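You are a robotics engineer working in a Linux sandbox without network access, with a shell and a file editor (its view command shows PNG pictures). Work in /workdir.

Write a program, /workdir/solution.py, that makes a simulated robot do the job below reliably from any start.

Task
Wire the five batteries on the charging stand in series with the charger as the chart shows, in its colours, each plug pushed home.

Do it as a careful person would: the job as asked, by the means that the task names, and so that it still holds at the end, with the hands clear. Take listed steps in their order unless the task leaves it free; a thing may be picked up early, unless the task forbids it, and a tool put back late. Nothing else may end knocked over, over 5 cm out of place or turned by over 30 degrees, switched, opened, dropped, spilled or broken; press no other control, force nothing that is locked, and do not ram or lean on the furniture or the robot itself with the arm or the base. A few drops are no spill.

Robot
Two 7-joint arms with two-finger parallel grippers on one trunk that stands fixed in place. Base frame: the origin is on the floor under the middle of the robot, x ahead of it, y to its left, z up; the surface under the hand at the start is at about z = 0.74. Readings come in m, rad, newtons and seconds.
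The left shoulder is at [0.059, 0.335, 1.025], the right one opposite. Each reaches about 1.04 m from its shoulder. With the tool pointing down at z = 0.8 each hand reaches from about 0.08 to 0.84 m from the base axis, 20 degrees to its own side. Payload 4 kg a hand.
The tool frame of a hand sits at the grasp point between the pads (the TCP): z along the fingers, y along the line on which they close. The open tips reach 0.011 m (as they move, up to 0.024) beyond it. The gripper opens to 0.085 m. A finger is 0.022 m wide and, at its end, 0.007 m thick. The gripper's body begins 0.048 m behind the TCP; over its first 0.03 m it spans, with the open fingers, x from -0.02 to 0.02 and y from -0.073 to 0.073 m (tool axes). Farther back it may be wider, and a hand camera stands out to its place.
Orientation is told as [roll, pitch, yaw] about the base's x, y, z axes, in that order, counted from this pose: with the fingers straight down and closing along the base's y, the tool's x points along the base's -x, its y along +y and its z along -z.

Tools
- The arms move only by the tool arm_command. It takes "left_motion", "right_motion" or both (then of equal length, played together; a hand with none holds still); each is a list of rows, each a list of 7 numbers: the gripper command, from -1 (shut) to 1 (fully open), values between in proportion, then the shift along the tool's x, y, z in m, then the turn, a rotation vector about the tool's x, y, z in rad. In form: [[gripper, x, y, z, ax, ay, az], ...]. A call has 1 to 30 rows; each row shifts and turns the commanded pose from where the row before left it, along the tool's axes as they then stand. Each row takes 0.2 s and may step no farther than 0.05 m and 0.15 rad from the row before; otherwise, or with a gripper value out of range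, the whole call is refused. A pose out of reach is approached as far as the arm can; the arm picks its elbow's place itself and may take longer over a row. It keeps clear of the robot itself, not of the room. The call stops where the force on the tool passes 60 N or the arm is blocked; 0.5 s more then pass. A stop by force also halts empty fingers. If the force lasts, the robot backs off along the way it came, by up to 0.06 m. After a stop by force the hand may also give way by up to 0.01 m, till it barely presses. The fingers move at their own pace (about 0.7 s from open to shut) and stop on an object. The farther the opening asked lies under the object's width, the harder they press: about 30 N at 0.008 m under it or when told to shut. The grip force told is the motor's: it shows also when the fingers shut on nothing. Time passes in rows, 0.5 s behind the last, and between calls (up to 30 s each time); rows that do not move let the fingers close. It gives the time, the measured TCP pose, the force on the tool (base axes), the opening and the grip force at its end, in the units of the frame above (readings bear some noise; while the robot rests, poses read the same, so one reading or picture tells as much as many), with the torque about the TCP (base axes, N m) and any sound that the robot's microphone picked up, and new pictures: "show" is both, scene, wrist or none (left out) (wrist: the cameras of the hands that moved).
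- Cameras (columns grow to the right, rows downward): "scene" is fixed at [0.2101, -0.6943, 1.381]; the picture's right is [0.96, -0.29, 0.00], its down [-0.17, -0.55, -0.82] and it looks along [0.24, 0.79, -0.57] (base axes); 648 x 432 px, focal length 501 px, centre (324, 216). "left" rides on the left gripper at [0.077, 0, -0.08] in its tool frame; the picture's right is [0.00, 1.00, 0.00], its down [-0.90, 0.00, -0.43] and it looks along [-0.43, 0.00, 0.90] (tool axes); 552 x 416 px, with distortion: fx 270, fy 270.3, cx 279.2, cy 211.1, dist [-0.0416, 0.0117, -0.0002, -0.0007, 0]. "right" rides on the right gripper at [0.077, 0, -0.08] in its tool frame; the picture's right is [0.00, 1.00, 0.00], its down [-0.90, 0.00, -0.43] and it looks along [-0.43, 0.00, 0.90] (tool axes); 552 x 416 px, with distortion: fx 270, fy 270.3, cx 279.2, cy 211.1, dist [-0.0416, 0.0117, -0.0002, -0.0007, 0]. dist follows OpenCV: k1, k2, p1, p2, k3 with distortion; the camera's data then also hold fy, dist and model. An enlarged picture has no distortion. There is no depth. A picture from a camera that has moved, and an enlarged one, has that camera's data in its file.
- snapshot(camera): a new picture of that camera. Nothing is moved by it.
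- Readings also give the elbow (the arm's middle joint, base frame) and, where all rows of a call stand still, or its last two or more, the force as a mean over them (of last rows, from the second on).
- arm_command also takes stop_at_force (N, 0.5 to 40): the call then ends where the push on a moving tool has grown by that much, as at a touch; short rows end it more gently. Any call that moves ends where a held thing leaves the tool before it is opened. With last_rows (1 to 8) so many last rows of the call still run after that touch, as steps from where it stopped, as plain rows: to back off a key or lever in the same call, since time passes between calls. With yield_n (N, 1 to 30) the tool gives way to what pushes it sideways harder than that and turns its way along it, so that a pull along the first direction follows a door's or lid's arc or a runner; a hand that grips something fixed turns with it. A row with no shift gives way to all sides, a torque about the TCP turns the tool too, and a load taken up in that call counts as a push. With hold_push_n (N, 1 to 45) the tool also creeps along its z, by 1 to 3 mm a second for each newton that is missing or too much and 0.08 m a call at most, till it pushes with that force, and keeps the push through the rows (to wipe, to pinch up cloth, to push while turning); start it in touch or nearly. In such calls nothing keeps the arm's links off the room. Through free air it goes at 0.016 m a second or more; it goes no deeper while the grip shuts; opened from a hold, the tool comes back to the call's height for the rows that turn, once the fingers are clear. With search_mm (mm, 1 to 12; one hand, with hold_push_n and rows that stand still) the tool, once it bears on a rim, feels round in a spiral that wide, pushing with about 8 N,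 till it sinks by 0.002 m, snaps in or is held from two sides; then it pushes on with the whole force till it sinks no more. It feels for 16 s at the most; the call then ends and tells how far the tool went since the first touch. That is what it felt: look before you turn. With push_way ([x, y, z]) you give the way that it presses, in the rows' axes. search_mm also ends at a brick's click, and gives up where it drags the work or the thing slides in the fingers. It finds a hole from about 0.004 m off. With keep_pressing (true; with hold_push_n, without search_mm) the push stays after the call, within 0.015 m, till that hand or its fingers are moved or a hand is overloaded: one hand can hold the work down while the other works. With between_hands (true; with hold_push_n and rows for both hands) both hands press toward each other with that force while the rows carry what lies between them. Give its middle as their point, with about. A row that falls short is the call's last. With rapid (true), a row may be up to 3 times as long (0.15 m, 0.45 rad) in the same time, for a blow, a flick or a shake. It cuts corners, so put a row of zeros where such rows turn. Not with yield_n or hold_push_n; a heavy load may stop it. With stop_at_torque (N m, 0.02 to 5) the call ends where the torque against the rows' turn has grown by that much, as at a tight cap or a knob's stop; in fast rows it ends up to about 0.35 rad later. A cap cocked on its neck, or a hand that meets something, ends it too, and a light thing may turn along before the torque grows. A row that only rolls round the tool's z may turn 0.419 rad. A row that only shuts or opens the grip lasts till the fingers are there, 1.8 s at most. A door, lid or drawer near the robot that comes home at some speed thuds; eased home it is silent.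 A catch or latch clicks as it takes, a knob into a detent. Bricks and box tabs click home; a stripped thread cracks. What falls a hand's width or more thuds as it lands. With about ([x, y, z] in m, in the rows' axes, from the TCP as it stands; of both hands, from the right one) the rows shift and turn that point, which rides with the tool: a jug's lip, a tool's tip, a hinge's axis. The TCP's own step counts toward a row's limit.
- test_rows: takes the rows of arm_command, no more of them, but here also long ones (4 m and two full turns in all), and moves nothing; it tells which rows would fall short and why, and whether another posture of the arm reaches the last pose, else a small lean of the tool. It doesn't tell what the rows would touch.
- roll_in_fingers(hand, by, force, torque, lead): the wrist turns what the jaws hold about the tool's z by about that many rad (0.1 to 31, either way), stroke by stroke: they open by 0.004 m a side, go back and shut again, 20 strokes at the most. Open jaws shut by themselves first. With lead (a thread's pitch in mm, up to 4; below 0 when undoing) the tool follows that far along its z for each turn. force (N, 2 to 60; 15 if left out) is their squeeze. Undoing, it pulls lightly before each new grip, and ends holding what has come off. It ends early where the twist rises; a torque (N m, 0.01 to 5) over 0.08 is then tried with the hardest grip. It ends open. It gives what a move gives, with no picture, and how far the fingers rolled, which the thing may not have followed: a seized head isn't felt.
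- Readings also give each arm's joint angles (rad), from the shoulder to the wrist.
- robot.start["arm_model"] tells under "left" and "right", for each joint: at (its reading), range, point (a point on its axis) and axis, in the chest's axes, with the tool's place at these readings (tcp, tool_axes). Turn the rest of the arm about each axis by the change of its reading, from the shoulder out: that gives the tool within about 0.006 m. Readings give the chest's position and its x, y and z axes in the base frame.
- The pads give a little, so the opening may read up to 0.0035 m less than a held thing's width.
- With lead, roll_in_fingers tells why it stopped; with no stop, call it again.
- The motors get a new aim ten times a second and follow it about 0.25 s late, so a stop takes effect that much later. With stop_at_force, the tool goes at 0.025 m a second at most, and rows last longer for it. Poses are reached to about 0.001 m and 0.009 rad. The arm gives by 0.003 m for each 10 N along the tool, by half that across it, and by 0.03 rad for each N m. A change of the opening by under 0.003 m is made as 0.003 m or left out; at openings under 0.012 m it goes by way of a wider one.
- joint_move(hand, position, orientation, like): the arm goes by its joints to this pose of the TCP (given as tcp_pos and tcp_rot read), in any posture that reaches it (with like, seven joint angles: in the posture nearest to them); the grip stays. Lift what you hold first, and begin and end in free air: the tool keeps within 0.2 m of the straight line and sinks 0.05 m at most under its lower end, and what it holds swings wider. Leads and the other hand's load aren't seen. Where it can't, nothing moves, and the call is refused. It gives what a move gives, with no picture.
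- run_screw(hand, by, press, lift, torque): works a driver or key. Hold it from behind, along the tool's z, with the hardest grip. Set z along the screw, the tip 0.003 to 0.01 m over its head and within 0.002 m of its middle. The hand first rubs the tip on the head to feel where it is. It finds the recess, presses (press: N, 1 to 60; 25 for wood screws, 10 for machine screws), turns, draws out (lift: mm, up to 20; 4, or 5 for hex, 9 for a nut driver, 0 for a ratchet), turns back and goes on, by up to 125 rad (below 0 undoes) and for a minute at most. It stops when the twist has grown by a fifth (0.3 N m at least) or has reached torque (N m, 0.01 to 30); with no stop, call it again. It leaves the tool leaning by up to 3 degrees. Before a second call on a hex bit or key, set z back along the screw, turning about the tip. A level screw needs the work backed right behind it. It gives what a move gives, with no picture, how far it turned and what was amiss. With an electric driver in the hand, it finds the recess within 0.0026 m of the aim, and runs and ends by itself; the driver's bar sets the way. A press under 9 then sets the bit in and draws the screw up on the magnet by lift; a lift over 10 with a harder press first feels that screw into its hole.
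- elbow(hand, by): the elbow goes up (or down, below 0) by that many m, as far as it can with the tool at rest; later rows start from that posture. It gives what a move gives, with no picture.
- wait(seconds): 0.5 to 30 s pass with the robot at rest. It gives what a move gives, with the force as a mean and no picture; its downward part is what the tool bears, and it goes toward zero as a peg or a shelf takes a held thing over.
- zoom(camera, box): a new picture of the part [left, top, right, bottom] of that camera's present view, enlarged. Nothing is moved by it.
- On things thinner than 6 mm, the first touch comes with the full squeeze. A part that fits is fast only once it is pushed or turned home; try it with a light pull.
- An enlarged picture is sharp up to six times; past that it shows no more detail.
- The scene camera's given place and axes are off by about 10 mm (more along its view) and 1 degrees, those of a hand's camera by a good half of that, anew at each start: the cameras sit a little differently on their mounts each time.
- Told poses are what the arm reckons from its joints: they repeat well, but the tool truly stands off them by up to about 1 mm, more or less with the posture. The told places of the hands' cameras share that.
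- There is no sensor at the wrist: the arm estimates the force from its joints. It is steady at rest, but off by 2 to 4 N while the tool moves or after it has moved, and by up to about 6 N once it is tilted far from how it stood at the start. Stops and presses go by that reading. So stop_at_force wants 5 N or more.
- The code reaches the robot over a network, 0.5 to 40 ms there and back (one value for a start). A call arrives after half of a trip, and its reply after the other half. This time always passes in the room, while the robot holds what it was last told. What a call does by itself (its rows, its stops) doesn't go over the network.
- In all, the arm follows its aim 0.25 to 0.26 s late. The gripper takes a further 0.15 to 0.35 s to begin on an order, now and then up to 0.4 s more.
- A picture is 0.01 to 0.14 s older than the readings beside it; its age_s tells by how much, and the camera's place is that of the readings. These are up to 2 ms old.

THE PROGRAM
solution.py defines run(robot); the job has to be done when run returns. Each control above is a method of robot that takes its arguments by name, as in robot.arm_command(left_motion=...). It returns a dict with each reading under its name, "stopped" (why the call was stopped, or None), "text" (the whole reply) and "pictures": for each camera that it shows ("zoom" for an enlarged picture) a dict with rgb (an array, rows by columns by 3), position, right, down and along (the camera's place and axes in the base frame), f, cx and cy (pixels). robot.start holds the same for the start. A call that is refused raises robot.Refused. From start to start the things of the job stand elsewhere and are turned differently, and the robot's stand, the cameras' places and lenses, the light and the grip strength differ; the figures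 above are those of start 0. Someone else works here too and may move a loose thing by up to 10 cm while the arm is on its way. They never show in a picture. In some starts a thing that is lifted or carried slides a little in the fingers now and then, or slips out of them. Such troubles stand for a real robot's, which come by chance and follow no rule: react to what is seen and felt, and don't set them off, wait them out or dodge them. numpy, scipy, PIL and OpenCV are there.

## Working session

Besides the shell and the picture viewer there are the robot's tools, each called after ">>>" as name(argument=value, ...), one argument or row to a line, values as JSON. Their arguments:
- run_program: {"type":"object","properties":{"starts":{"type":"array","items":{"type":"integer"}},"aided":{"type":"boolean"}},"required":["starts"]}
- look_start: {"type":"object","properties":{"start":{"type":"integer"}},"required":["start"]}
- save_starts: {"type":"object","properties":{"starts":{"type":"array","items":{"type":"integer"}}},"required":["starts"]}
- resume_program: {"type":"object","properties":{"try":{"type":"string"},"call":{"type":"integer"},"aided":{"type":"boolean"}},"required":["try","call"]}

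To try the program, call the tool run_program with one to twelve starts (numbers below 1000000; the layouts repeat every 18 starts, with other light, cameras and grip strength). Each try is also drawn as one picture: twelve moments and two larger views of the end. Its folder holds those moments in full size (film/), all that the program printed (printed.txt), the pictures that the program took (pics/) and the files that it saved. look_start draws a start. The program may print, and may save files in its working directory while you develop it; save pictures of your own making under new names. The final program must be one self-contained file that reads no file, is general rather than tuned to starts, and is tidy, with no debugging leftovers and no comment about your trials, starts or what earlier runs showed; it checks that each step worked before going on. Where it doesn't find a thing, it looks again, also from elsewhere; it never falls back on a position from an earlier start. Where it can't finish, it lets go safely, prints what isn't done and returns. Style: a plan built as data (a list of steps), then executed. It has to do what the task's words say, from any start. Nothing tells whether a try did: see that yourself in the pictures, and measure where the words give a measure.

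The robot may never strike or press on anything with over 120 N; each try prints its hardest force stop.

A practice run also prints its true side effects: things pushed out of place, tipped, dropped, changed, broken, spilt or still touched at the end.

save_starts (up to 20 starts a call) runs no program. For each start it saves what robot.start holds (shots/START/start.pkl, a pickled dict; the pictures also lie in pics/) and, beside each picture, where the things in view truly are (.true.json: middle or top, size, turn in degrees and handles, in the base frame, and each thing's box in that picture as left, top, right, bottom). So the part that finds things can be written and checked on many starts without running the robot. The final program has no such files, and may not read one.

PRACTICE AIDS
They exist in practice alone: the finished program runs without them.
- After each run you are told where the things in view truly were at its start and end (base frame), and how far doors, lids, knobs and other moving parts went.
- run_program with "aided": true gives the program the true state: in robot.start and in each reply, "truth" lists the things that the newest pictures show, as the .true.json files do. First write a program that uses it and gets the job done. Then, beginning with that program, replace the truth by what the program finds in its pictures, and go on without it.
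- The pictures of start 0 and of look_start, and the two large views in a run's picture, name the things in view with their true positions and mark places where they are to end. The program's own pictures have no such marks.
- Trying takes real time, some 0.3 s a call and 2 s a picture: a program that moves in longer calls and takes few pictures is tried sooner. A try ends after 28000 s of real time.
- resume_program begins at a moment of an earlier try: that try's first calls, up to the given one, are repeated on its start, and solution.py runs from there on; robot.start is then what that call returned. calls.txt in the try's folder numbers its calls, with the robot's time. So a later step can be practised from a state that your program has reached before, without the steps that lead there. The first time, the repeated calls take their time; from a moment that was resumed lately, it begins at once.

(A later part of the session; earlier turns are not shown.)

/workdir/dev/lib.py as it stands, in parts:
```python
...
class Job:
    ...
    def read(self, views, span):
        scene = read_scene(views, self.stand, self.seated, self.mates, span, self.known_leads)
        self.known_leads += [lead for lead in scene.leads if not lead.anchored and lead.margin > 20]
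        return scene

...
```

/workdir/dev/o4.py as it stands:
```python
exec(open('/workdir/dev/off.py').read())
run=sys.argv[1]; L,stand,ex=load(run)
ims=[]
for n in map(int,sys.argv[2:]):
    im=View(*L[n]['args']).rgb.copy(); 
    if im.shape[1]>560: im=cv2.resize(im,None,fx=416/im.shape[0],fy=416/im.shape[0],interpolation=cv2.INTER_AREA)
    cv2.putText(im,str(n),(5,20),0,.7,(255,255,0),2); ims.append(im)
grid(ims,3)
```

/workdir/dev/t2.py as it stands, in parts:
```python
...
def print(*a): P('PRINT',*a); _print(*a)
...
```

View /workdir/pics/m.png

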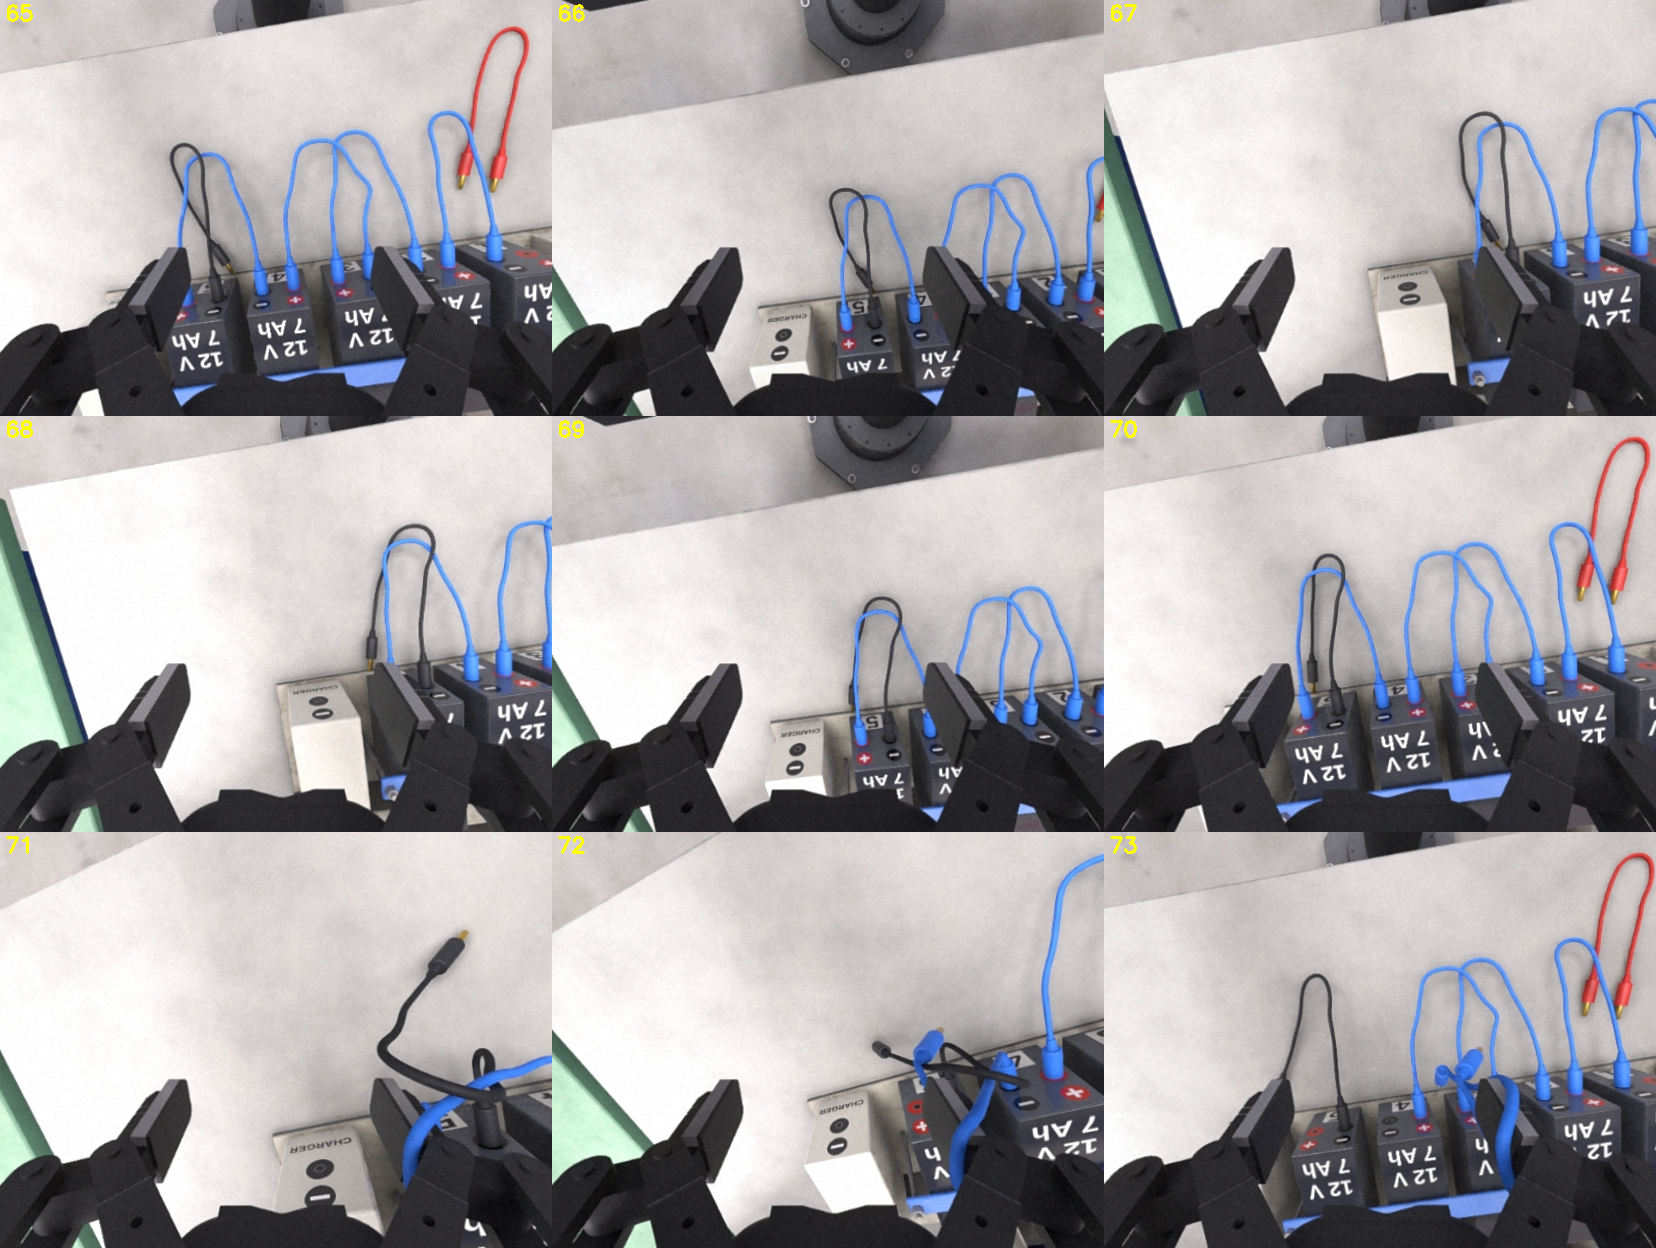

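```bash
cd /workdir && echo 16; awk '{t=substr($0,2,4)+0} t>=165 && t<=300' runs/017_start16/log.txt | grep -v "  mv" | cut -c1-250; echo 7; awk '{t=substr($0,2,4)+0} t>=215 && t<=400' runs/017_start7/log.txt | cut -c1-230
```

```text
16
[ 166s c109 v35] scene4 7.0s red(0.574,0.138,0.747 y-17 p0 s0.81)-red(0.560,0.099,0.747 y-20 p0 s0.79) m42 | @7-blu(0.605,-0.041,0.747 y30 p0 s0.71) m56 | blu(0.454,0.173,0.747 y-36 p0 s0.77)-blu(0.456,0.141,0.814 y-61 p21 s0.47) m10 | blu(0.543,-0.2
[ 166s c109 v35] TUG 1.7s blu(0.605,-0.041,0.747 y30 p0 s0.71) -> 5 left cov 0.025 pinch [ 0.5256 -0.0903  0.7648] pull [-0.0919 -0.0919  0.    ] yaw 0.60 cost 1.30
[ 195s c122 v38] scene5 8.0s red(0.560,0.099,0.747 y-18 p0 s0.77)-red(0.575,0.138,0.747 y-18 p0 s0.76) m47 | @7-blu(0.428,-0.228,0.747 y-115 p0 s0.53) m42 | blu(0.480,0.205,0.747 y-37 p0 s0.69)-blu(0.454,0.172,0.747 y-37 p0 s0.68) m52 | blu(0.543,-0.
[ 195s c122 v38] MOVE 0.2s blu(0.428,-0.228,0.747 y-115 p0 s0.53) -> 5 left cov None tilt 0.42 back 0.017 w 0.021 sh 0.0015 rev 0 dir 1 cost 1.19
[ 212s c125 v39] again [ 0.1 -2.4  0. ] -0.04 0.48
[ 214s c127 v39]   ODD l err [1.8 0.5 3.4] F [0.  1.4 2.8] op 0.0213 gf 0.7   [0.935, 1.045, 0.353, 1.194, -0.874, 1.0, -1.351]
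[ 218s c129 v39]   ODD l err [-0.9  0.1 -3.4] F [ 0.7 -0.5 -1.9] op 0.0137 gf 23.8   [0.939, 0.923, 0.401, 1.176, -0.827, 1.133, -1.403]
[ 222s c131 v39]   ODD l err [ -94.3 -116.4   -3. ] F [-0.7  0.8  0. ] op 0.0137 gf 24.3   [0.766, 1.361, 0.396, 0.237, -0.672, 1.874, -0.754]
[ 224s c133 v39]   ODD l err [  8.  -36.2  69. ] F [ 1.   0.2 -1.1] op 0.0137 gf 23.9   [0.735, 1.393, 0.375, 0.044, -0.688, 2.004, -0.843]
[ 226s c135 v39]   ODD l err [-28.4  -1.6 -62.9] F [ 0.8  0.2 -1.1] op 0.0228 gf 0.0   [0.733, 1.393, 0.374, 0.04, -0.688, 2.005, -0.845]
[ 226s c135 v39] PRINT The blue plug for minus of battery 3: the hand does not get there with the plug. Looking again.
[ 233s c136 v39]   ODD l err [  34.4 -696.3 -169.8] F [-0.8  1.  -0.6] op 0.0847 gf 0.1   [0.723, 1.358, 0.049, 0.019, -0.38, 2.04, -0.871]
[ 233s c137 v39] JOINTMOVE left [0.723, 1.358, 0.049, 0.019, -0.38, 2.04, -0.871]
[ 249s c143 v42] scene6 5.7s red(0.575,0.138,0.746 y-18 p0 s0.89)-red(0.561,0.099,0.747 y-18 p0 s0.88) m103 | @7-blu(0.495,-0.181,0.747 y-123 p0 s0.82) m57 | blu(0.543,-0.298,0.747 y19 p0 s0.82)-blu(0.558,-0.337,0.747 y19 p0 s0.81) m61 | bla(0.517,-0
[ 249s c143 v42] MOVE 1.5s blu(0.495,-0.181,0.747 y-123 p0 s0.82) -> 5 right cov 0.11 tilt 0.30 back 0.017 w 0.024 sh 0.0000 rev 0 dir 1 cost 0.01
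[ 261s c145 v43] again [-1.3  1.   0. ] 0.00 0.81
[ 271s c151 v44] held3 blue dtip [-0.9  2.6 -3.7] dtilt -0.081 dyaw 0.001 score 0.58
[ 292s c154 v44] SEARCH time: 291.7 / left_tcp_pos: [0.4399, 0.5402, 1.0603] / left_tcp_rot: [0.0, 0.002, 1.199] / left_ft_force: [0.4, 0.7, -0.7] / left_mean force: [0.38, 0.55, -0.93] / left_wrist_torque: [-0.11, 0.17, 0.06] / left_opening: 0.0847 
[ 296s c158 v44]   ODD r err [ 6.6 -5.5 -0.7] F [ 1.4  1.1 -0.2] op 0.0228 gf 0.0   [0.129, 0.871, -0.871, 1.412, 1.014, 1.082, 1.918]
[ 296s c158 v44] inserted snap True
7
[ 228s c126 v38]   mv l err [-0.2 -0.1  0.1] F [ 1.2 -0.7  0.6] op 0.0041 gf 32.9   
[ 245s c136 v41] scene6 5.4s red(0.483,0.192,0.747 y-6 p0 s0.80)-red(0.478,0.150,0.748 y-4 p0 s0.79) m39 | @7-blu(0.505,-0.028,0.747 y-7 p0 s0.70) m57 | blu(0.407,-0.324,0.746 y-10 p-3 s0.86)-blu(0.412,-0.283,0.747 y-9 p0 s0.84) m
[ 245s c136 v41] MOVE 1.9s blu(0.505,-0.028,0.747 y-7 p0 s0.70) -> 5 left cov 0.085 tilt 0.30 back 0.017 w 0.024 sh 0.0000 rev 0 dir 1 cost 0.49
[ 255s c138 v42] again [ 1.1 -1.6  0. ] -0.01 0.62
[ 259s c141 v42]   mv l err [ 0.2 -0.2  0.1] F [-1.3 -0.9  0.1] op 0.0139 gf 32.5   
[ 263s c144 v43] held3 blue dtip [4.6 1.  6.2] dtilt 0.128 dyaw -0.001 score 0.25
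[ 266s c146 v43]   mv l err [-4.3 -1.2 -1.1] F [-10.6  -1.1   1. ] op 0.0139 gf 32.9   
[ 267s c147 v43]   mv l err [-3.9 -2.1 -1.2] F [-11.4  -0.3   2.2] op 0.0139 gf 33.1   
[ 268s c148 v43]   mv l err [-4.7 -2.4 -1.3] F [-10.8   0.2  -0.2] op 0.0139 gf 32.5   
[ 268s c149 v43]   mv l err [-6.  -2.6 -1.1] F [-11.6  -1.4   1.5] op 0.0139 gf 32.4   
[ 269s c150 v43]   mv l err [-1.  -0.4 -0.9] F [-4.3 -1.4  1.6] op 0.0139 gf 32.6   
[ 272s c152 v43] inserted snap False
[ 278s c154 v44] gap 5 blue None
[ 287s c160 v47] scene7 5.2s red(0.483,0.192,0.747 y-4 p0 s0.81)-red(0.479,0.150,0.747 y-5 p0 s0.80) m41 | @7-blu(0.505,-0.000,0.747 y3 p0 s0.60) m54 | blu(0.407,-0.325,0.746 y-11 p-4 s0.87)-blu(0.413,-0.283,0.747 y-10 p-4 s0.84) 
[ 287s c160 v47] TUG 1.8s blu(0.505,-0.000,0.747 y3 p0 s0.60) -> 5 left cov 0.065 pinch [ 0.3784 -0.0167  0.7651] pull [-0.   -0.13  0.  ] yaw 4.14 cost 2.66
[ 305s c165 v47]   mv l err [0.1 0.1 0.1] F [0.1 1.1 0.6] op 0.0036 gf 33.0   
[ 325s c175 v50] scene8 4.8s red(0.483,0.192,0.748 y-5 p0 s0.81)-red(0.478,0.150,0.748 y-5 p0 s0.79) m50 | @7-blu(0.494,-0.109,0.747 y-35 p0 s0.68) m57 | blu(0.407,-0.324,0.747 y-10 p-3 s0.87)-blu(0.412,-0.283,0.747 y-10 p-4 s0.85
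[ 325s c175 v50] MOVE 0.1s blu(0.494,-0.109,0.747 y-35 p0 s0.68) -> 5 left cov None tilt 0.30 back 0.017 w 0.024 sh 0.0000 rev 0 dir 1 cost 0.79
[ 333s c177 v51] again [-0.4 -0.2  0. ] 0.00 0.63
[ 336s c179 v51]   ODD l err [-0.6 -0.8  3.1] F [-2.9  2.6  6.8] op 0.024 gf 1.0   [0.44, 0.948, -0.667, 1.625, 1.096, 0.656, 2.08]
[ 341s c180 v51]   mv l err [ 0.1 -0.6  0.3] F [-1.6  1.8  6.1] op 0.0068 gf 4.4   
[ 344s c182 v51]   ODD l err [ 0.8  0.7 -4.1] F [-0.3 -0.8 -1.7] op 0.0228 gf 0.0   [0.377, 0.829, -0.764, 1.665, 0.991, 0.744, 2.154]
[ 344s c182 v51] PRINT The blue plug for minus of battery 3: the fingers do not hold the plug. Looking again.
[ 350s c188 v54] scene9 4.8s red(0.483,0.192,0.747 y-4 p0 s0.80)-red(0.479,0.150,0.747 y-6 p0 s0.80) m42 | @7-blu(0.513,-0.122,0.747 y-30 p0 s0.69) m56 | blu(0.407,-0.324,0.746 y-10 p-4 s0.85)-blu(0.412,-0.283,0.746 y-9 p-3 s0.83)
[ 350s c188 v54] TUG 1.3s blu(0.513,-0.122,0.747 y-30 p0 s0.69) -> 5 left cov None pinch [ 0.4347 -0.0722  0.7651] pull [-0.1  0.   0. ] yaw -0.65 cost 1.05
[ 363s c192 v54]   mv l err [ 0.  -0.1  0.3] F [-0.4 -1.2  0.3] op 0.0041 gf 33.1   
[ 376s c201 v57] scene10 5.8s red(0.483,0.191,0.748 y-4 p0 s0.81)-red(0.479,0.150,0.747 y-5 p0 s0.80) m41 | @7-blu(0.483,-0.100,0.748 y-27 p0 s0.64) m54 | blu(0.407,-0.324,0.746 y-11 p-5 s0.86)-blu(0.412,-0.283,0.747 y-8 p0 s0.84)
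[ 376s c201 v57] TUG 1.4s blu(0.483,-0.100,0.748 y-27 p0 s0.64) -> 5 left cov None pinch [ 0.4032 -0.0525  0.7651] pull [-0.07  0.    0.  ] yaw -0.57 cost 0.91
[ 390s c205 v57]   mv l err [-0.1  0.1 -0. ] F [-0.7 -1.1 -1.5] op 0.0041 gf 32.9   
```

```bash
cd /workdir && echo 30; grep -v "  mv\|again\|held\|snap True\|ODD\|0.0$" runs/017_start30/log.txt | cut -c1-170 | grep -v "scene" | sed 's/tilt.*sh//' 
```

```text
30
[  35s c30 v14] stand [ 0.5404 -0.1097  0.8022] 0.0033
[  52s c43 v20] plan [('blue', (4, 6), 0.02), ('blue', (5, 7), -0.04), ('blue', (2, 3), 0.3), ('blue', (8, 10), -0.24), ('black', (9, 11), -0.14), ('red', (0, 1), 0.14)]
[  71s c49 v23] MOVE 0.8s blu(0.451,-0.054,0.747 y20 p0 s0.77) -> 4 left cov None  0.0000 rev 0 dir 1 cost -0.02
[ 102s c70 v28] MOVE 0.2s blu(0.512,-0.127,0.747 y-29 p0 s0.71) -> 6 left cov None  0.0000 rev 0 dir 1 cost 0.01
[ 134s c92 v33] MOVE 1.2s blu(0.440,-0.169,0.747 y-3 p0 s0.78) -> 5 left cov None  0.0000 rev 0 dir 1 cost -0.01
[ 167s c114 v38] MOVE 1.8s blu(0.518,-0.130,0.747 y-2 p0 s0.65) -> 7 left cov 0.1  0.0000 rev 0 dir 1 cost 0.76
[ 204s c131 v42] gap 6 blue None
[ 213s c137 v45] MOVE 1.6s blu(0.427,-0.221,0.747 y-55 p0 s0.80) -> 7 left cov 0.06  0.0015 rev 0 dir 1 cost 0.06
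[ 225s c141 v47] MOVE 1.2s blu(0.427,-0.220,0.747 y-55 p-4 s0.84) -> 7 left cov 0.135  0.0015 rev 0 dir 1 cost 0.06
[ 251s c151 v48] LAID
[ 256s c157 v51] MOVE 0.2s blu(0.460,-0.214,0.747 y-40 p-6 s0.75) -> 7 left cov None  0.0000 rev 0 dir 1 cost 0.02
[ 267s c161 v53] MOVE 0.1s blu(0.460,-0.214,0.747 y-40 p-7 s0.80) -> 7 left cov None  0.0000 rev 0 dir 1 cost 0.02
[ 291s c171 v54] LAID
[ 296s c177 v57] MOVE 0.1s blu(0.443,-0.201,0.747 y-46 p-3 s0.79) -> 7 left cov None  0.0000 rev 0 dir 1 cost 0.02
[ 306s c181 v59] MOVE 0.2s blu(0.443,-0.201,0.747 y-46 p-4 s0.83) -> 7 left cov None  0.0000 rev 0 dir 1 cost 0.02
[ 340s c202 v64] MOVE 0.3s blu(0.469,0.195,0.748 y38 p0 s0.74) -> 3 left cov None  0.0000 rev 0 dir 1 cost -0.03
[ 372s c224 v69] MOVE 0.1s blu(0.421,0.156,0.747 y70 p0 s0.78) -> 2 left cov None  0.0000 rev 0 dir 1 cost -0.05
[ 407s c246 v74] MOVE 0.4s blu(0.365,-0.329,0.747 y1 p0 s0.84) -> 8 left cov None  0.0000 rev 0 dir 1 cost 0.81
[ 448s c270 v79] MOVE 0.1s blu(0.379,-0.377,0.747 y-87 p0 s0.76) -> 10 right cov None  0.0000 rev 0 dir 1 cost -0.06
[ 483s c292 v84] TUG 1.5s bla(0.459,-0.286,0.746 y-16 p0 s0.64) -> 11 right cov 0.05 pinch [ 0.3508 -0.2538  0.7654] pull [-0.   -0.17  0.  ] yaw 0.30 cost 1.04
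[ 511s c306 v87] MOVE 1.2s bla(0.466,-0.434,0.747 y-12 p0 s0.76) -> 11 right cov None  0.0000 rev 0 dir 1 cost -0.01
[ 543s c327 v92] TUG 1.1s bla(0.442,-0.268,0.747 y62 p0 s0.68) -> 9 right cov 0.0 pinch [ 0.4198 -0.3136  0.7654] pull [-0.0383 -0.0924  0.    ] yaw 2.00 cost 1.16
[ 572s c340 v95] TUG 1.3s bla(0.367,-0.258,0.747 y95 p0 s0.75) -> 9 right cov 0.0 pinch [ 0.3737 -0.3383  0.7654] pull [ 0.0383 -0.0924  0.    ] yaw 4.73 cost 1.27
[ 611s c355 v98] TUG 1.2s bla(0.400,-0.286,0.747 y85 p0 s0.72) -> 9 right cov 0.0 pinch [ 0.3963 -0.3395  0.7654] pull [-0.0268 -0.0647  0.    ] yaw 4.76 cost 1.25
[ 649s c370 v101] MOVE 0.2s bla(0.340,-0.318,0.747 y113 p0 s0.77) -> 9 right cov None  0.0000 rev 0 dir 1 cost -0.05
[ 694s c395 v106] TUG 3.0s red(0.486,0.043,0.747 y-9 p0 s0.72) -> 0 left cov 0.005 pinch [0.3758 0.0623 0.7654] pull [-0.0497  0.1201  0.    ] yaw -0.15 cost 0.91
[ 722s c408 v109] MOVE 1.7s red(0.433,0.147,0.747 y-15 p0 s0.80) -> 0 left cov None  0.0000 rev 0 dir 1 cost -0.06
[ 754s c429 v114] TUG 1.5s red(0.407,0.048,0.747 y-75 p0 s0.78) -> 1 left cov 0.0 pinch [0.3833 0.1477 0.7654] pull [0.   0.07 0.  ] yaw 1.84 cost 1.08
[ 782s c442 v117] TUG 1.1s red(0.403,0.059,0.747 y-80 p0 s0.78) -> 1 right cov 0.0 pinch [0.3934 0.1208 0.7654] pull [0.   0.07 0.  ] yaw 1.42 cost 0.92
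[ 816s c457 v120] TUG 1.6s red(0.402,0.037,0.747 y-83 p0 s0.72) -> 1 left cov 0.0 pinch [0.3829 0.1454 0.7654] pull [0.0383 0.0924 0.    ] yaw 1.85 cost 1.28
[ 844s c470 v123] TUG 1.5s red(0.467,0.055,0.747 y-53 p0 s0.75) -> 1 right cov 0.0 pinch [0.4202 0.1201 0.7654] pull [-0.0495  0.0495  0.    ] yaw 0.85 cost 0.86
[ 878s c485 v126] TUG 1.2s red(0.400,0.070,0.747 y-81 p0 s0.78) -> 1 right cov 0.0 pinch [0.3904 0.1412 0.7654] pull [0.   0.04 0.  ] yaw 1.39 cost 1.16
[ 912s c500 v129] TUG 1.4s red(0.410,0.058,0.747 y-76 p0 s0.81) -> 1 right cov 0.0 pinch [0.395  0.1257 0.7654] pull [0.0268 0.0647 0.    ] yaw 4.42 cost 1.02
[ 960s c517 v132] TUG 1.5s red(0.460,0.071,0.747 y-53 p0 s0.77) -> 1 right cov 0.0 pinch [0.4199 0.1287 0.7654] pull [-0.0495  0.0495  0.    ] yaw 4.04 cost 0.80
[ 995s c532 v135] MOVE 0.1s red(0.373,0.081,0.747 y-93 p0 s0.79) -> 1 left cov None  0.0000 rev 0 dir 1 cost -0.06
[1070s c578 v151] TUG 1.5s blu(0.489,-0.025,0.750 y82 p5 s0.62) -> 6 left cov 0.125 pinch [ 0.4537 -0.1139  0.7722] pull [-0.13  0.    0.  ] yaw 0.91 cost 8.73
[1098s c592 v154] TUG 1.4s blu(0.485,-0.032,0.748 y74 p0 s0.66) -> 6 left cov 0.035 pinch [ 0.4332 -0.1256  0.7689] pull [-0.07  0.    0.  ] yaw 3.49 cost 4.71
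[1128s c605 v157] TUG 1.9s blu(0.473,-0.076,0.747 y30 p0 s0.75) -> 6 right cov 0.005 pinch [ 0.3709 -0.1006  0.7684] pull [-0.0495  0.0495  0.    ] yaw 0.17 cost 1.81
[1158s c619 v160] TUG 2.5s blu(0.414,-0.097,0.747 y-20 p0 s0.70) -> 6 right cov 0.0 pinch [ 0.3318 -0.0478  0.7736] pull [-0.0153  0.037   0.    ] yaw 0.77 cost 1.89
[1182s c632 v163] MOVE 1.6s blu(0.461,-0.051,0.748 y56 p0 s0.70) -> 6 left cov 0.07  0.0000 rev 0 dir 1 cost 0.23
[1248s c675 v177] PRINT All twelve plugs are home, wired as the chart shows.
[1248s c675 v177] real 1368
```

```bash
cd /workdir && cat > dev/stat1.py <<'E'
import re,glob,sys,numpy as np
SY=np.array([0.2805]+[0.088*(2-k)+s for k in range(5) for s in (0.018,-0.018)]+[-0.2805])
pat=r'(\w+)\((-?[\d.]+),(-?[\d.]+),[\d.]+ y(-?\d+) p-?\d+ s[\d.]+\)'
rows=[]
for f in sorted(sum([glob.glob(f'runs/{r}_start*/log.txt') for r in sys.argv[1:]],[])):
    L=open(f).read().split('\n'); st=[l for l in L if ' stand [' in l][0]; sx,sy=map(float,st.split('stand [')[1].split()[:2])
    scene=None; pend=None
    for i,l in enumerate(L):
        if ' scene' in l: scene=l
        m=re.search(r'(MOVE|TUG) [\d.]+s ('+pat+r') -> (\d+) \w+ cov (\S+)',l)
        if not m: continue
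        x,y,yaw,k,cov=float(m[4])-sx,float(m[5])-sy,int(m[6]),int(m[7]),m[8]
        part=[p for p in scene.split('LONE')[0].split('|') if m[2] in p][0]
        if '@' in part:
            if pend:
                n=0
                for l2 in L[i:]:
                    if 'TUG' in l2: n+=1
                    if 'inserted' in l2: break
                rows.append(pend+(x,y,yaw,cov,n,f.split('/')[1])); pend=None
        elif m[1]=='MOVE':
            o=[q for q in re.finditer(pat,part) if q[0]!=m[2]][0]
            pend=(k,x,y,yaw,float(o[2])-sx,float(o[3])-sy,int(o[4]))
for r in sorted(rows,key=lambda r:(r[0],r[2])):
    k=r[0]
    if k in (4,6): continue
    print('%2d held %.2f dy %+.2f y%4d mate %+.2f %+.2f -> %.2f dy %+.2f y%4d cov %-5s tugs %d %s'%(k,r[1],r[2]-SY[k],r[3],r[4]-r[1],r[5]-r[2],r[7],r[8]-SY[k],r[9],r[10][:5],r[11],r[12][9:]))
E
python3 dev/stat1.py 016 017; python3 dev/o4.py 017_start7 41 42 43
```

```text
 0 held -0.09 dy -0.10 y   0 mate +0.00 -0.04 -> -0.09 dy -0.14 y -57 cov 0.0   tugs 5 17
 0 held -0.09 dy -0.09 y   6 mate -0.00 -0.04 -> -0.09 dy -0.14 y -57 cov 0.0   tugs 1 6
 0 held -0.06 dy -0.09 y  14 mate +0.01 -0.04 -> -0.05 dy -0.12 y -42 cov 0.0   tugs 1 14
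 0 held -0.09 dy -0.08 y -20 mate -0.02 -0.04 -> -0.11 dy -0.13 y -63 cov 0.0   tugs 1 15
 0 held -0.06 dy -0.08 y -19 mate -0.01 -0.04 -> -0.08 dy -0.13 y -58 cov 0.0   tugs 1 16
 0 held -0.06 dy -0.08 y  -5 mate -0.00 -0.04 -> -0.06 dy -0.12 y -45 cov 0.0   tugs 3 7
 0 held -0.08 dy -0.08 y -13 mate -0.01 -0.04 -> -0.09 dy -0.12 y -57 cov 0.0   tugs 1 11
 0 held -0.07 dy -0.08 y  -9 mate -0.01 -0.04 -> -0.07 dy -0.12 y -48 cov 0.0   tugs 1 21
 0 held -0.11 dy -0.07 y  10 mate +0.00 -0.02 -> -0.09 dy -0.12 y -57 cov 0.0   tugs 1 18
 0 held -0.08 dy -0.07 y -11 mate -0.01 -0.04 -> -0.09 dy -0.12 y -55 cov 0.0   tugs 1 8
 0 held -0.14 dy -0.04 y -29 mate -0.02 -0.05 -> -0.14 dy -0.13 y -78 cov 0.0   tugs 2 19
 0 held -0.17 dy -0.03 y -19 mate -0.02 -0.06 -> -0.18 dy -0.12 y -93 cov 0.0   tugs 1 10
 0 held -0.11 dy -0.02 y -15 mate -0.03 -0.08 -> -0.13 dy -0.12 y -75 cov 0.0   tugs 7 30
 0 held -0.08 dy -0.01 y  -2 mate -0.07 -0.15 -> -0.16 dy -0.15 y -87 cov 0.0   tugs 1 4
 0 held -0.14 dy +0.01 y  15 mate -0.00 -0.14 -> -0.14 dy -0.13 y -76 cov 0.0   tugs 1 5
 0 held -0.07 dy +0.03 y   7 mate -0.06 -0.17 -> -0.13 dy -0.14 y -76 cov 0.0   tugs 5 9
 0 held -0.12 dy +0.05 y  14 mate -0.03 -0.17 -> -0.16 dy -0.12 y -85 cov 0.0   tugs 2 20
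 1 held -0.12 dy +0.02 y -21 mate +0.01 +0.04 -> -0.04 dy +0.09 y  33 cov None  tugs 0 31
 2 held -0.19 dy +0.06 y  24 mate +0.02 -0.05 -> -0.02 dy +0.05 y  51 cov None  tugs 3 18
 3 held -0.16 dy +0.10 y   5 mate +0.01 +0.04 -> -0.15 dy +0.15 y  80 cov None  tugs 0 21
 3 held -0.13 dy +0.10 y   4 mate -0.00 +0.04 -> -0.13 dy +0.15 y  73 cov None  tugs 0 5
 3 held -0.14 dy +0.11 y  -1 mate +0.00 +0.04 -> -0.13 dy +0.16 y  72 cov None  tugs 0 31
 3 held -0.09 dy +0.11 y -28 mate +0.02 +0.04 -> -0.07 dy +0.14 y  43 cov None  tugs 0 20
 3 held -0.18 dy +0.13 y -37 mate +0.03 +0.03 -> -0.12 dy +0.16 y  68 cov None  tugs 0 16
 3 held -0.12 dy +0.14 y  -6 mate +0.01 +0.04 -> -0.12 dy +0.17 y  67 cov None  tugs 0 15
 3 held -0.10 dy +0.15 y   7 mate -0.01 +0.04 -> -0.11 dy +0.16 y  68 cov None  tugs 0 10
 3 held -0.12 dy +0.17 y  -8 mate +0.01 +0.04 -> -0.12 dy +0.16 y  67 cov None  tugs 0 14
 3 held -0.12 dy +0.17 y -16 mate +0.01 +0.04 -> -0.11 dy +0.17 y  56 cov None  tugs 0 9
 3 held -0.09 dy +0.17 y  16 mate -0.01 +0.04 -> -0.11 dy +0.17 y  67 cov None  tugs 0 17
 3 held -0.09 dy +0.17 y -14 mate +0.01 +0.04 -> -0.10 dy +0.17 y  63 cov None  tugs 0 19
 3 held -0.06 dy +0.19 y  -6 mate +0.01 +0.04 -> -0.09 dy +0.17 y  61 cov None  tugs 0 7
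 3 held -0.06 dy +0.19 y -20 mate +0.02 +0.04 -> -0.08 dy +0.17 y  55 cov None  tugs 0 8
 3 held -0.06 dy +0.20 y -30 mate +0.02 +0.04 -> -0.08 dy +0.16 y  52 cov None  tugs 0 11
 3 held -0.07 dy +0.20 y  38 mate -0.03 +0.03 -> -0.12 dy +0.16 y  70 cov None  tugs 0 30
 3 held -0.07 dy +0.21 y -15 mate +0.01 +0.04 -> -0.10 dy +0.16 y  60 cov None  tugs 0 6
 3 held -0.06 dy +0.21 y  -3 mate +0.00 +0.04 -> -0.10 dy +0.16 y  60 cov None  tugs 0 4
 5 held -0.05 dy -0.08 y -11 mate -0.01 -0.04 -> -0.06 dy -0.13 y -44 cov None  tugs 0 9
 5 held -0.05 dy -0.08 y  -7 mate -0.01 -0.04 -> -0.06 dy -0.13 y -46 cov None  tugs 0 17
 5 held -0.10 dy -0.08 y  -3 mate -0.02 +0.05 -> -0.02 dy -0.04 y  -2 cov 0.1   tugs 0 30
 5 held -0.08 dy -0.08 y  19 mate +0.02 -0.04 -> -0.06 dy -0.12 y -44 cov 0.11  tugs 0 8
 5 held -0.06 dy -0.07 y  13 mate +0.01 -0.04 -> -0.06 dy -0.10 y -36 cov 0.12  tugs 0 10
 5 held -0.12 dy -0.07 y  25 mate +0.02 -0.03 -> -0.08 dy -0.12 y -52 cov 0.105 tugs 0 6
 5 held -0.05 dy -0.07 y   0 mate +0.00 -0.04 -> -0.05 dy -0.11 y -38 cov None  tugs 0 21
 5 held -0.06 dy -0.06 y   3 mate +0.00 -0.04 -> -0.05 dy -0.11 y -37 cov None  tugs 0 15
 5 held -0.06 dy -0.06 y -15 mate -0.01 -0.04 -> -0.07 dy -0.11 y -51 cov 0.11  tugs 0 5
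 5 held -0.06 dy -0.06 y -11 mate -0.01 -0.04 -> -0.06 dy -0.11 y -44 cov None  tugs 0 20
 5 held -0.12 dy -0.05 y  16 mate +0.01 -0.04 -> -0.09 dy -0.12 y -56 cov 0.11  tugs 0 18
 7 held -0.10 dy -0.02 y -32 mate +0.02 +0.03 -> -0.02 dy +0.03 y  -1 cov None  tugs 3 19
 7 held -0.14 dy -0.01 y  11 mate -0.02 +0.08 -> -0.11 dy +0.12 y  67 cov 0.02  tugs 1 4
 7 held -0.06 dy -0.01 y  -8 mate +0.01 +0.04 -> -0.02 dy +0.05 y   6 cov 0.0   tugs 1 11
 7 held -0.09 dy -0.00 y -41 mate +0.03 +0.03 -> -0.02 dy +0.07 y  -4 cov None  tugs 3 31
 7 held -0.09 dy -0.00 y  11 mate -0.01 +0.04 -> -0.03 dy +0.09 y  30 cov 0.025 tugs 1 16
 7 held -0.11 dy +0.00 y -20 mate +0.02 +0.04 -> -0.03 dy +0.09 y  27 cov 0.03  tugs 1 14
 7 held -0.12 dy +0.02 y  11 mate -0.01 +0.04 -> -0.08 dy +0.11 y  53 cov 0.025 tugs 2 7
 8 held -0.05 dy -0.22 y   7 mate +0.01 -0.04 -> -0.09 dy -0.17 y -62 cov None  tugs 0 8
 8 held -0.07 dy -0.20 y  -7 mate -0.00 -0.04 -> -0.10 dy -0.16 y -64 cov None  tugs 0 31
 8 held -0.09 dy -0.19 y  29 mate +0.02 -0.04 -> -0.09 dy -0.15 y -59 cov None  tugs 0 5
 8 held -0.09 dy -0.18 y  -2 mate -0.00 -0.04 -> -0.11 dy -0.17 y -68 cov None  tugs 0 17
 8 held -0.06 dy -0.18 y   6 mate +0.00 -0.04 -> -0.09 dy -0.16 y -55 cov None  tugs 0 11
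 8 held -0.13 dy -0.17 y  -7 mate -0.01 -0.04 -> -0.13 dy -0.18 y -78 cov None  tugs 0 7
 8 held -0.11 dy -0.16 y -15 mate -0.01 -0.04 -> -0.13 dy -0.19 y -60 cov None  tugs 0 18
 8 held -0.12 dy -0.16 y  24 mate +0.02 -0.04 -> -0.10 dy -0.15 y -66 cov None  tugs 0 15
 8 held -0.10 dy -0.15 y  -3 mate -0.00 -0.04 -> -0.11 dy -0.18 y -61 cov None  tugs 0 14
 8 held -0.09 dy -0.15 y  -4 mate -0.00 -0.04 -> -0.10 dy -0.17 y -61 cov None  tugs 0 9
 8 held -0.10 dy -0.13 y  20 mate +0.02 -0.04 -> -0.08 dy -0.16 y -48 cov 0.295 tugs 0 16
 8 held -0.09 dy -0.12 y -23 mate -0.02 -0.04 -> -0.11 dy -0.16 y -67 cov None  tugs 0 10
 8 held -0.07 dy -0.12 y  30 mate +0.02 -0.04 -> -0.06 dy -0.13 y -48 cov None  tugs 0 19
 8 held -0.08 dy -0.12 y  17 mate +0.01 -0.04 -> -0.07 dy -0.14 y -45 cov None  tugs 0 21
 8 held -0.18 dy -0.11 y   1 mate +0.00 -0.04 -> -0.16 dy -0.16 y -87 cov None  tugs 0 30
 8 held -0.06 dy -0.11 y  -1 mate +0.00 -0.04 -> -0.07 dy -0.15 y -48 cov None  tugs 0 6
 8 held -0.20 dy +0.01 y  46 mate -0.01 -0.05 -> -0.19 dy -0.01 y  86 cov 0.075 tugs 1 11
 9 held -0.11 dy -0.09 y  61 mate +0.02 -0.02 -> -0.07 dy -0.09 y -74 cov 0.105 tugs 0 18
 9 held -0.15 dy -0.05 y  54 mate +0.06 -0.10 -> -0.08 dy -0.15 y -56 cov None  tugs 0 7
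 9 held -0.15 dy -0.03 y  22 mate +0.01 -0.08 -> -0.12 dy -0.13 y -69 cov None  tugs 0 20
 9 held -0.14 dy +0.05 y  17 mate +0.01 -0.04 -> -0.02 dy +0.01 y  31 cov 0.055 tugs 1 21
 9 held -0.14 dy +0.05 y   8 mate +0.01 -0.04 -> -0.02 dy +0.00 y  22 cov 0.05  tugs 2 11
 9 held -0.15 dy +0.06 y  36 mate +0.04 -0.09 -> -0.03 dy -0.08 y -27 cov None  tugs 1 4
10 held -0.12 dy -0.10 y   4 mate -0.01 -0.03 -> -0.12 dy -0.10 y -93 cov None  tugs 0 20
10 held -0.12 dy -0.09 y  -6 mate +0.01 +0.04 -> -0.04 dy -0.05 y -41 cov None  tugs 2 4
11 held -0.09 dy -0.05 y  -3 mate -0.05 +0.15 -> -0.13 dy +0.13 y  73 cov 0.0   tugs 1 5
11 held -0.07 dy -0.04 y -12 mate -0.03 +0.15 -> -0.10 dy +0.12 y  62 cov 0.0   tugs 3 30
11 held -0.10 dy -0.04 y -10 mate -0.03 +0.15 -> -0.13 dy +0.12 y  72 cov 0.0   tugs 4 9
11 held -0.09 dy -0.03 y -16 mate -0.05 +0.19 -> -0.15 dy +0.16 y  83 cov 0.015 tugs 1 10
11 held -0.14 dy -0.02 y  -1 mate -0.04 +0.14 -> -0.18 dy +0.12 y  93 cov None  tugs 0 19
11 held -0.12 dy -0.02 y   5 mate -0.04 +0.12 -> -0.16 dy +0.12 y  85 cov 0.0   tugs 1 16
11 held -0.10 dy -0.00 y  -6 mate -0.08 +0.17 -> -0.18 dy +0.17 y  96 cov 0.0   tugs 2 15
11 held -0.12 dy -0.00 y  -1 mate -0.00 +0.09 -> -0.10 dy +0.12 y  60 cov 0.0   tugs 5 17
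11 held -0.15 dy -0.00 y   1 mate -0.02 +0.10 -> -0.16 dy +0.12 y  84 cov 0.0   tugs 1 14
11 held -0.13 dy +0.00 y   9 mate -0.03 +0.09 -> -0.14 dy +0.13 y  79 cov 0.0   tugs 1 6
11 held -0.15 dy +0.00 y  12 mate -0.04 +0.10 -> -0.17 dy +0.13 y  91 cov 0.0   tugs 3 31
11 held -0.14 dy +0.03 y  15 mate -0.01 +0.06 -> -0.13 dy +0.13 y  75 cov 0.0   tugs 1 8
```

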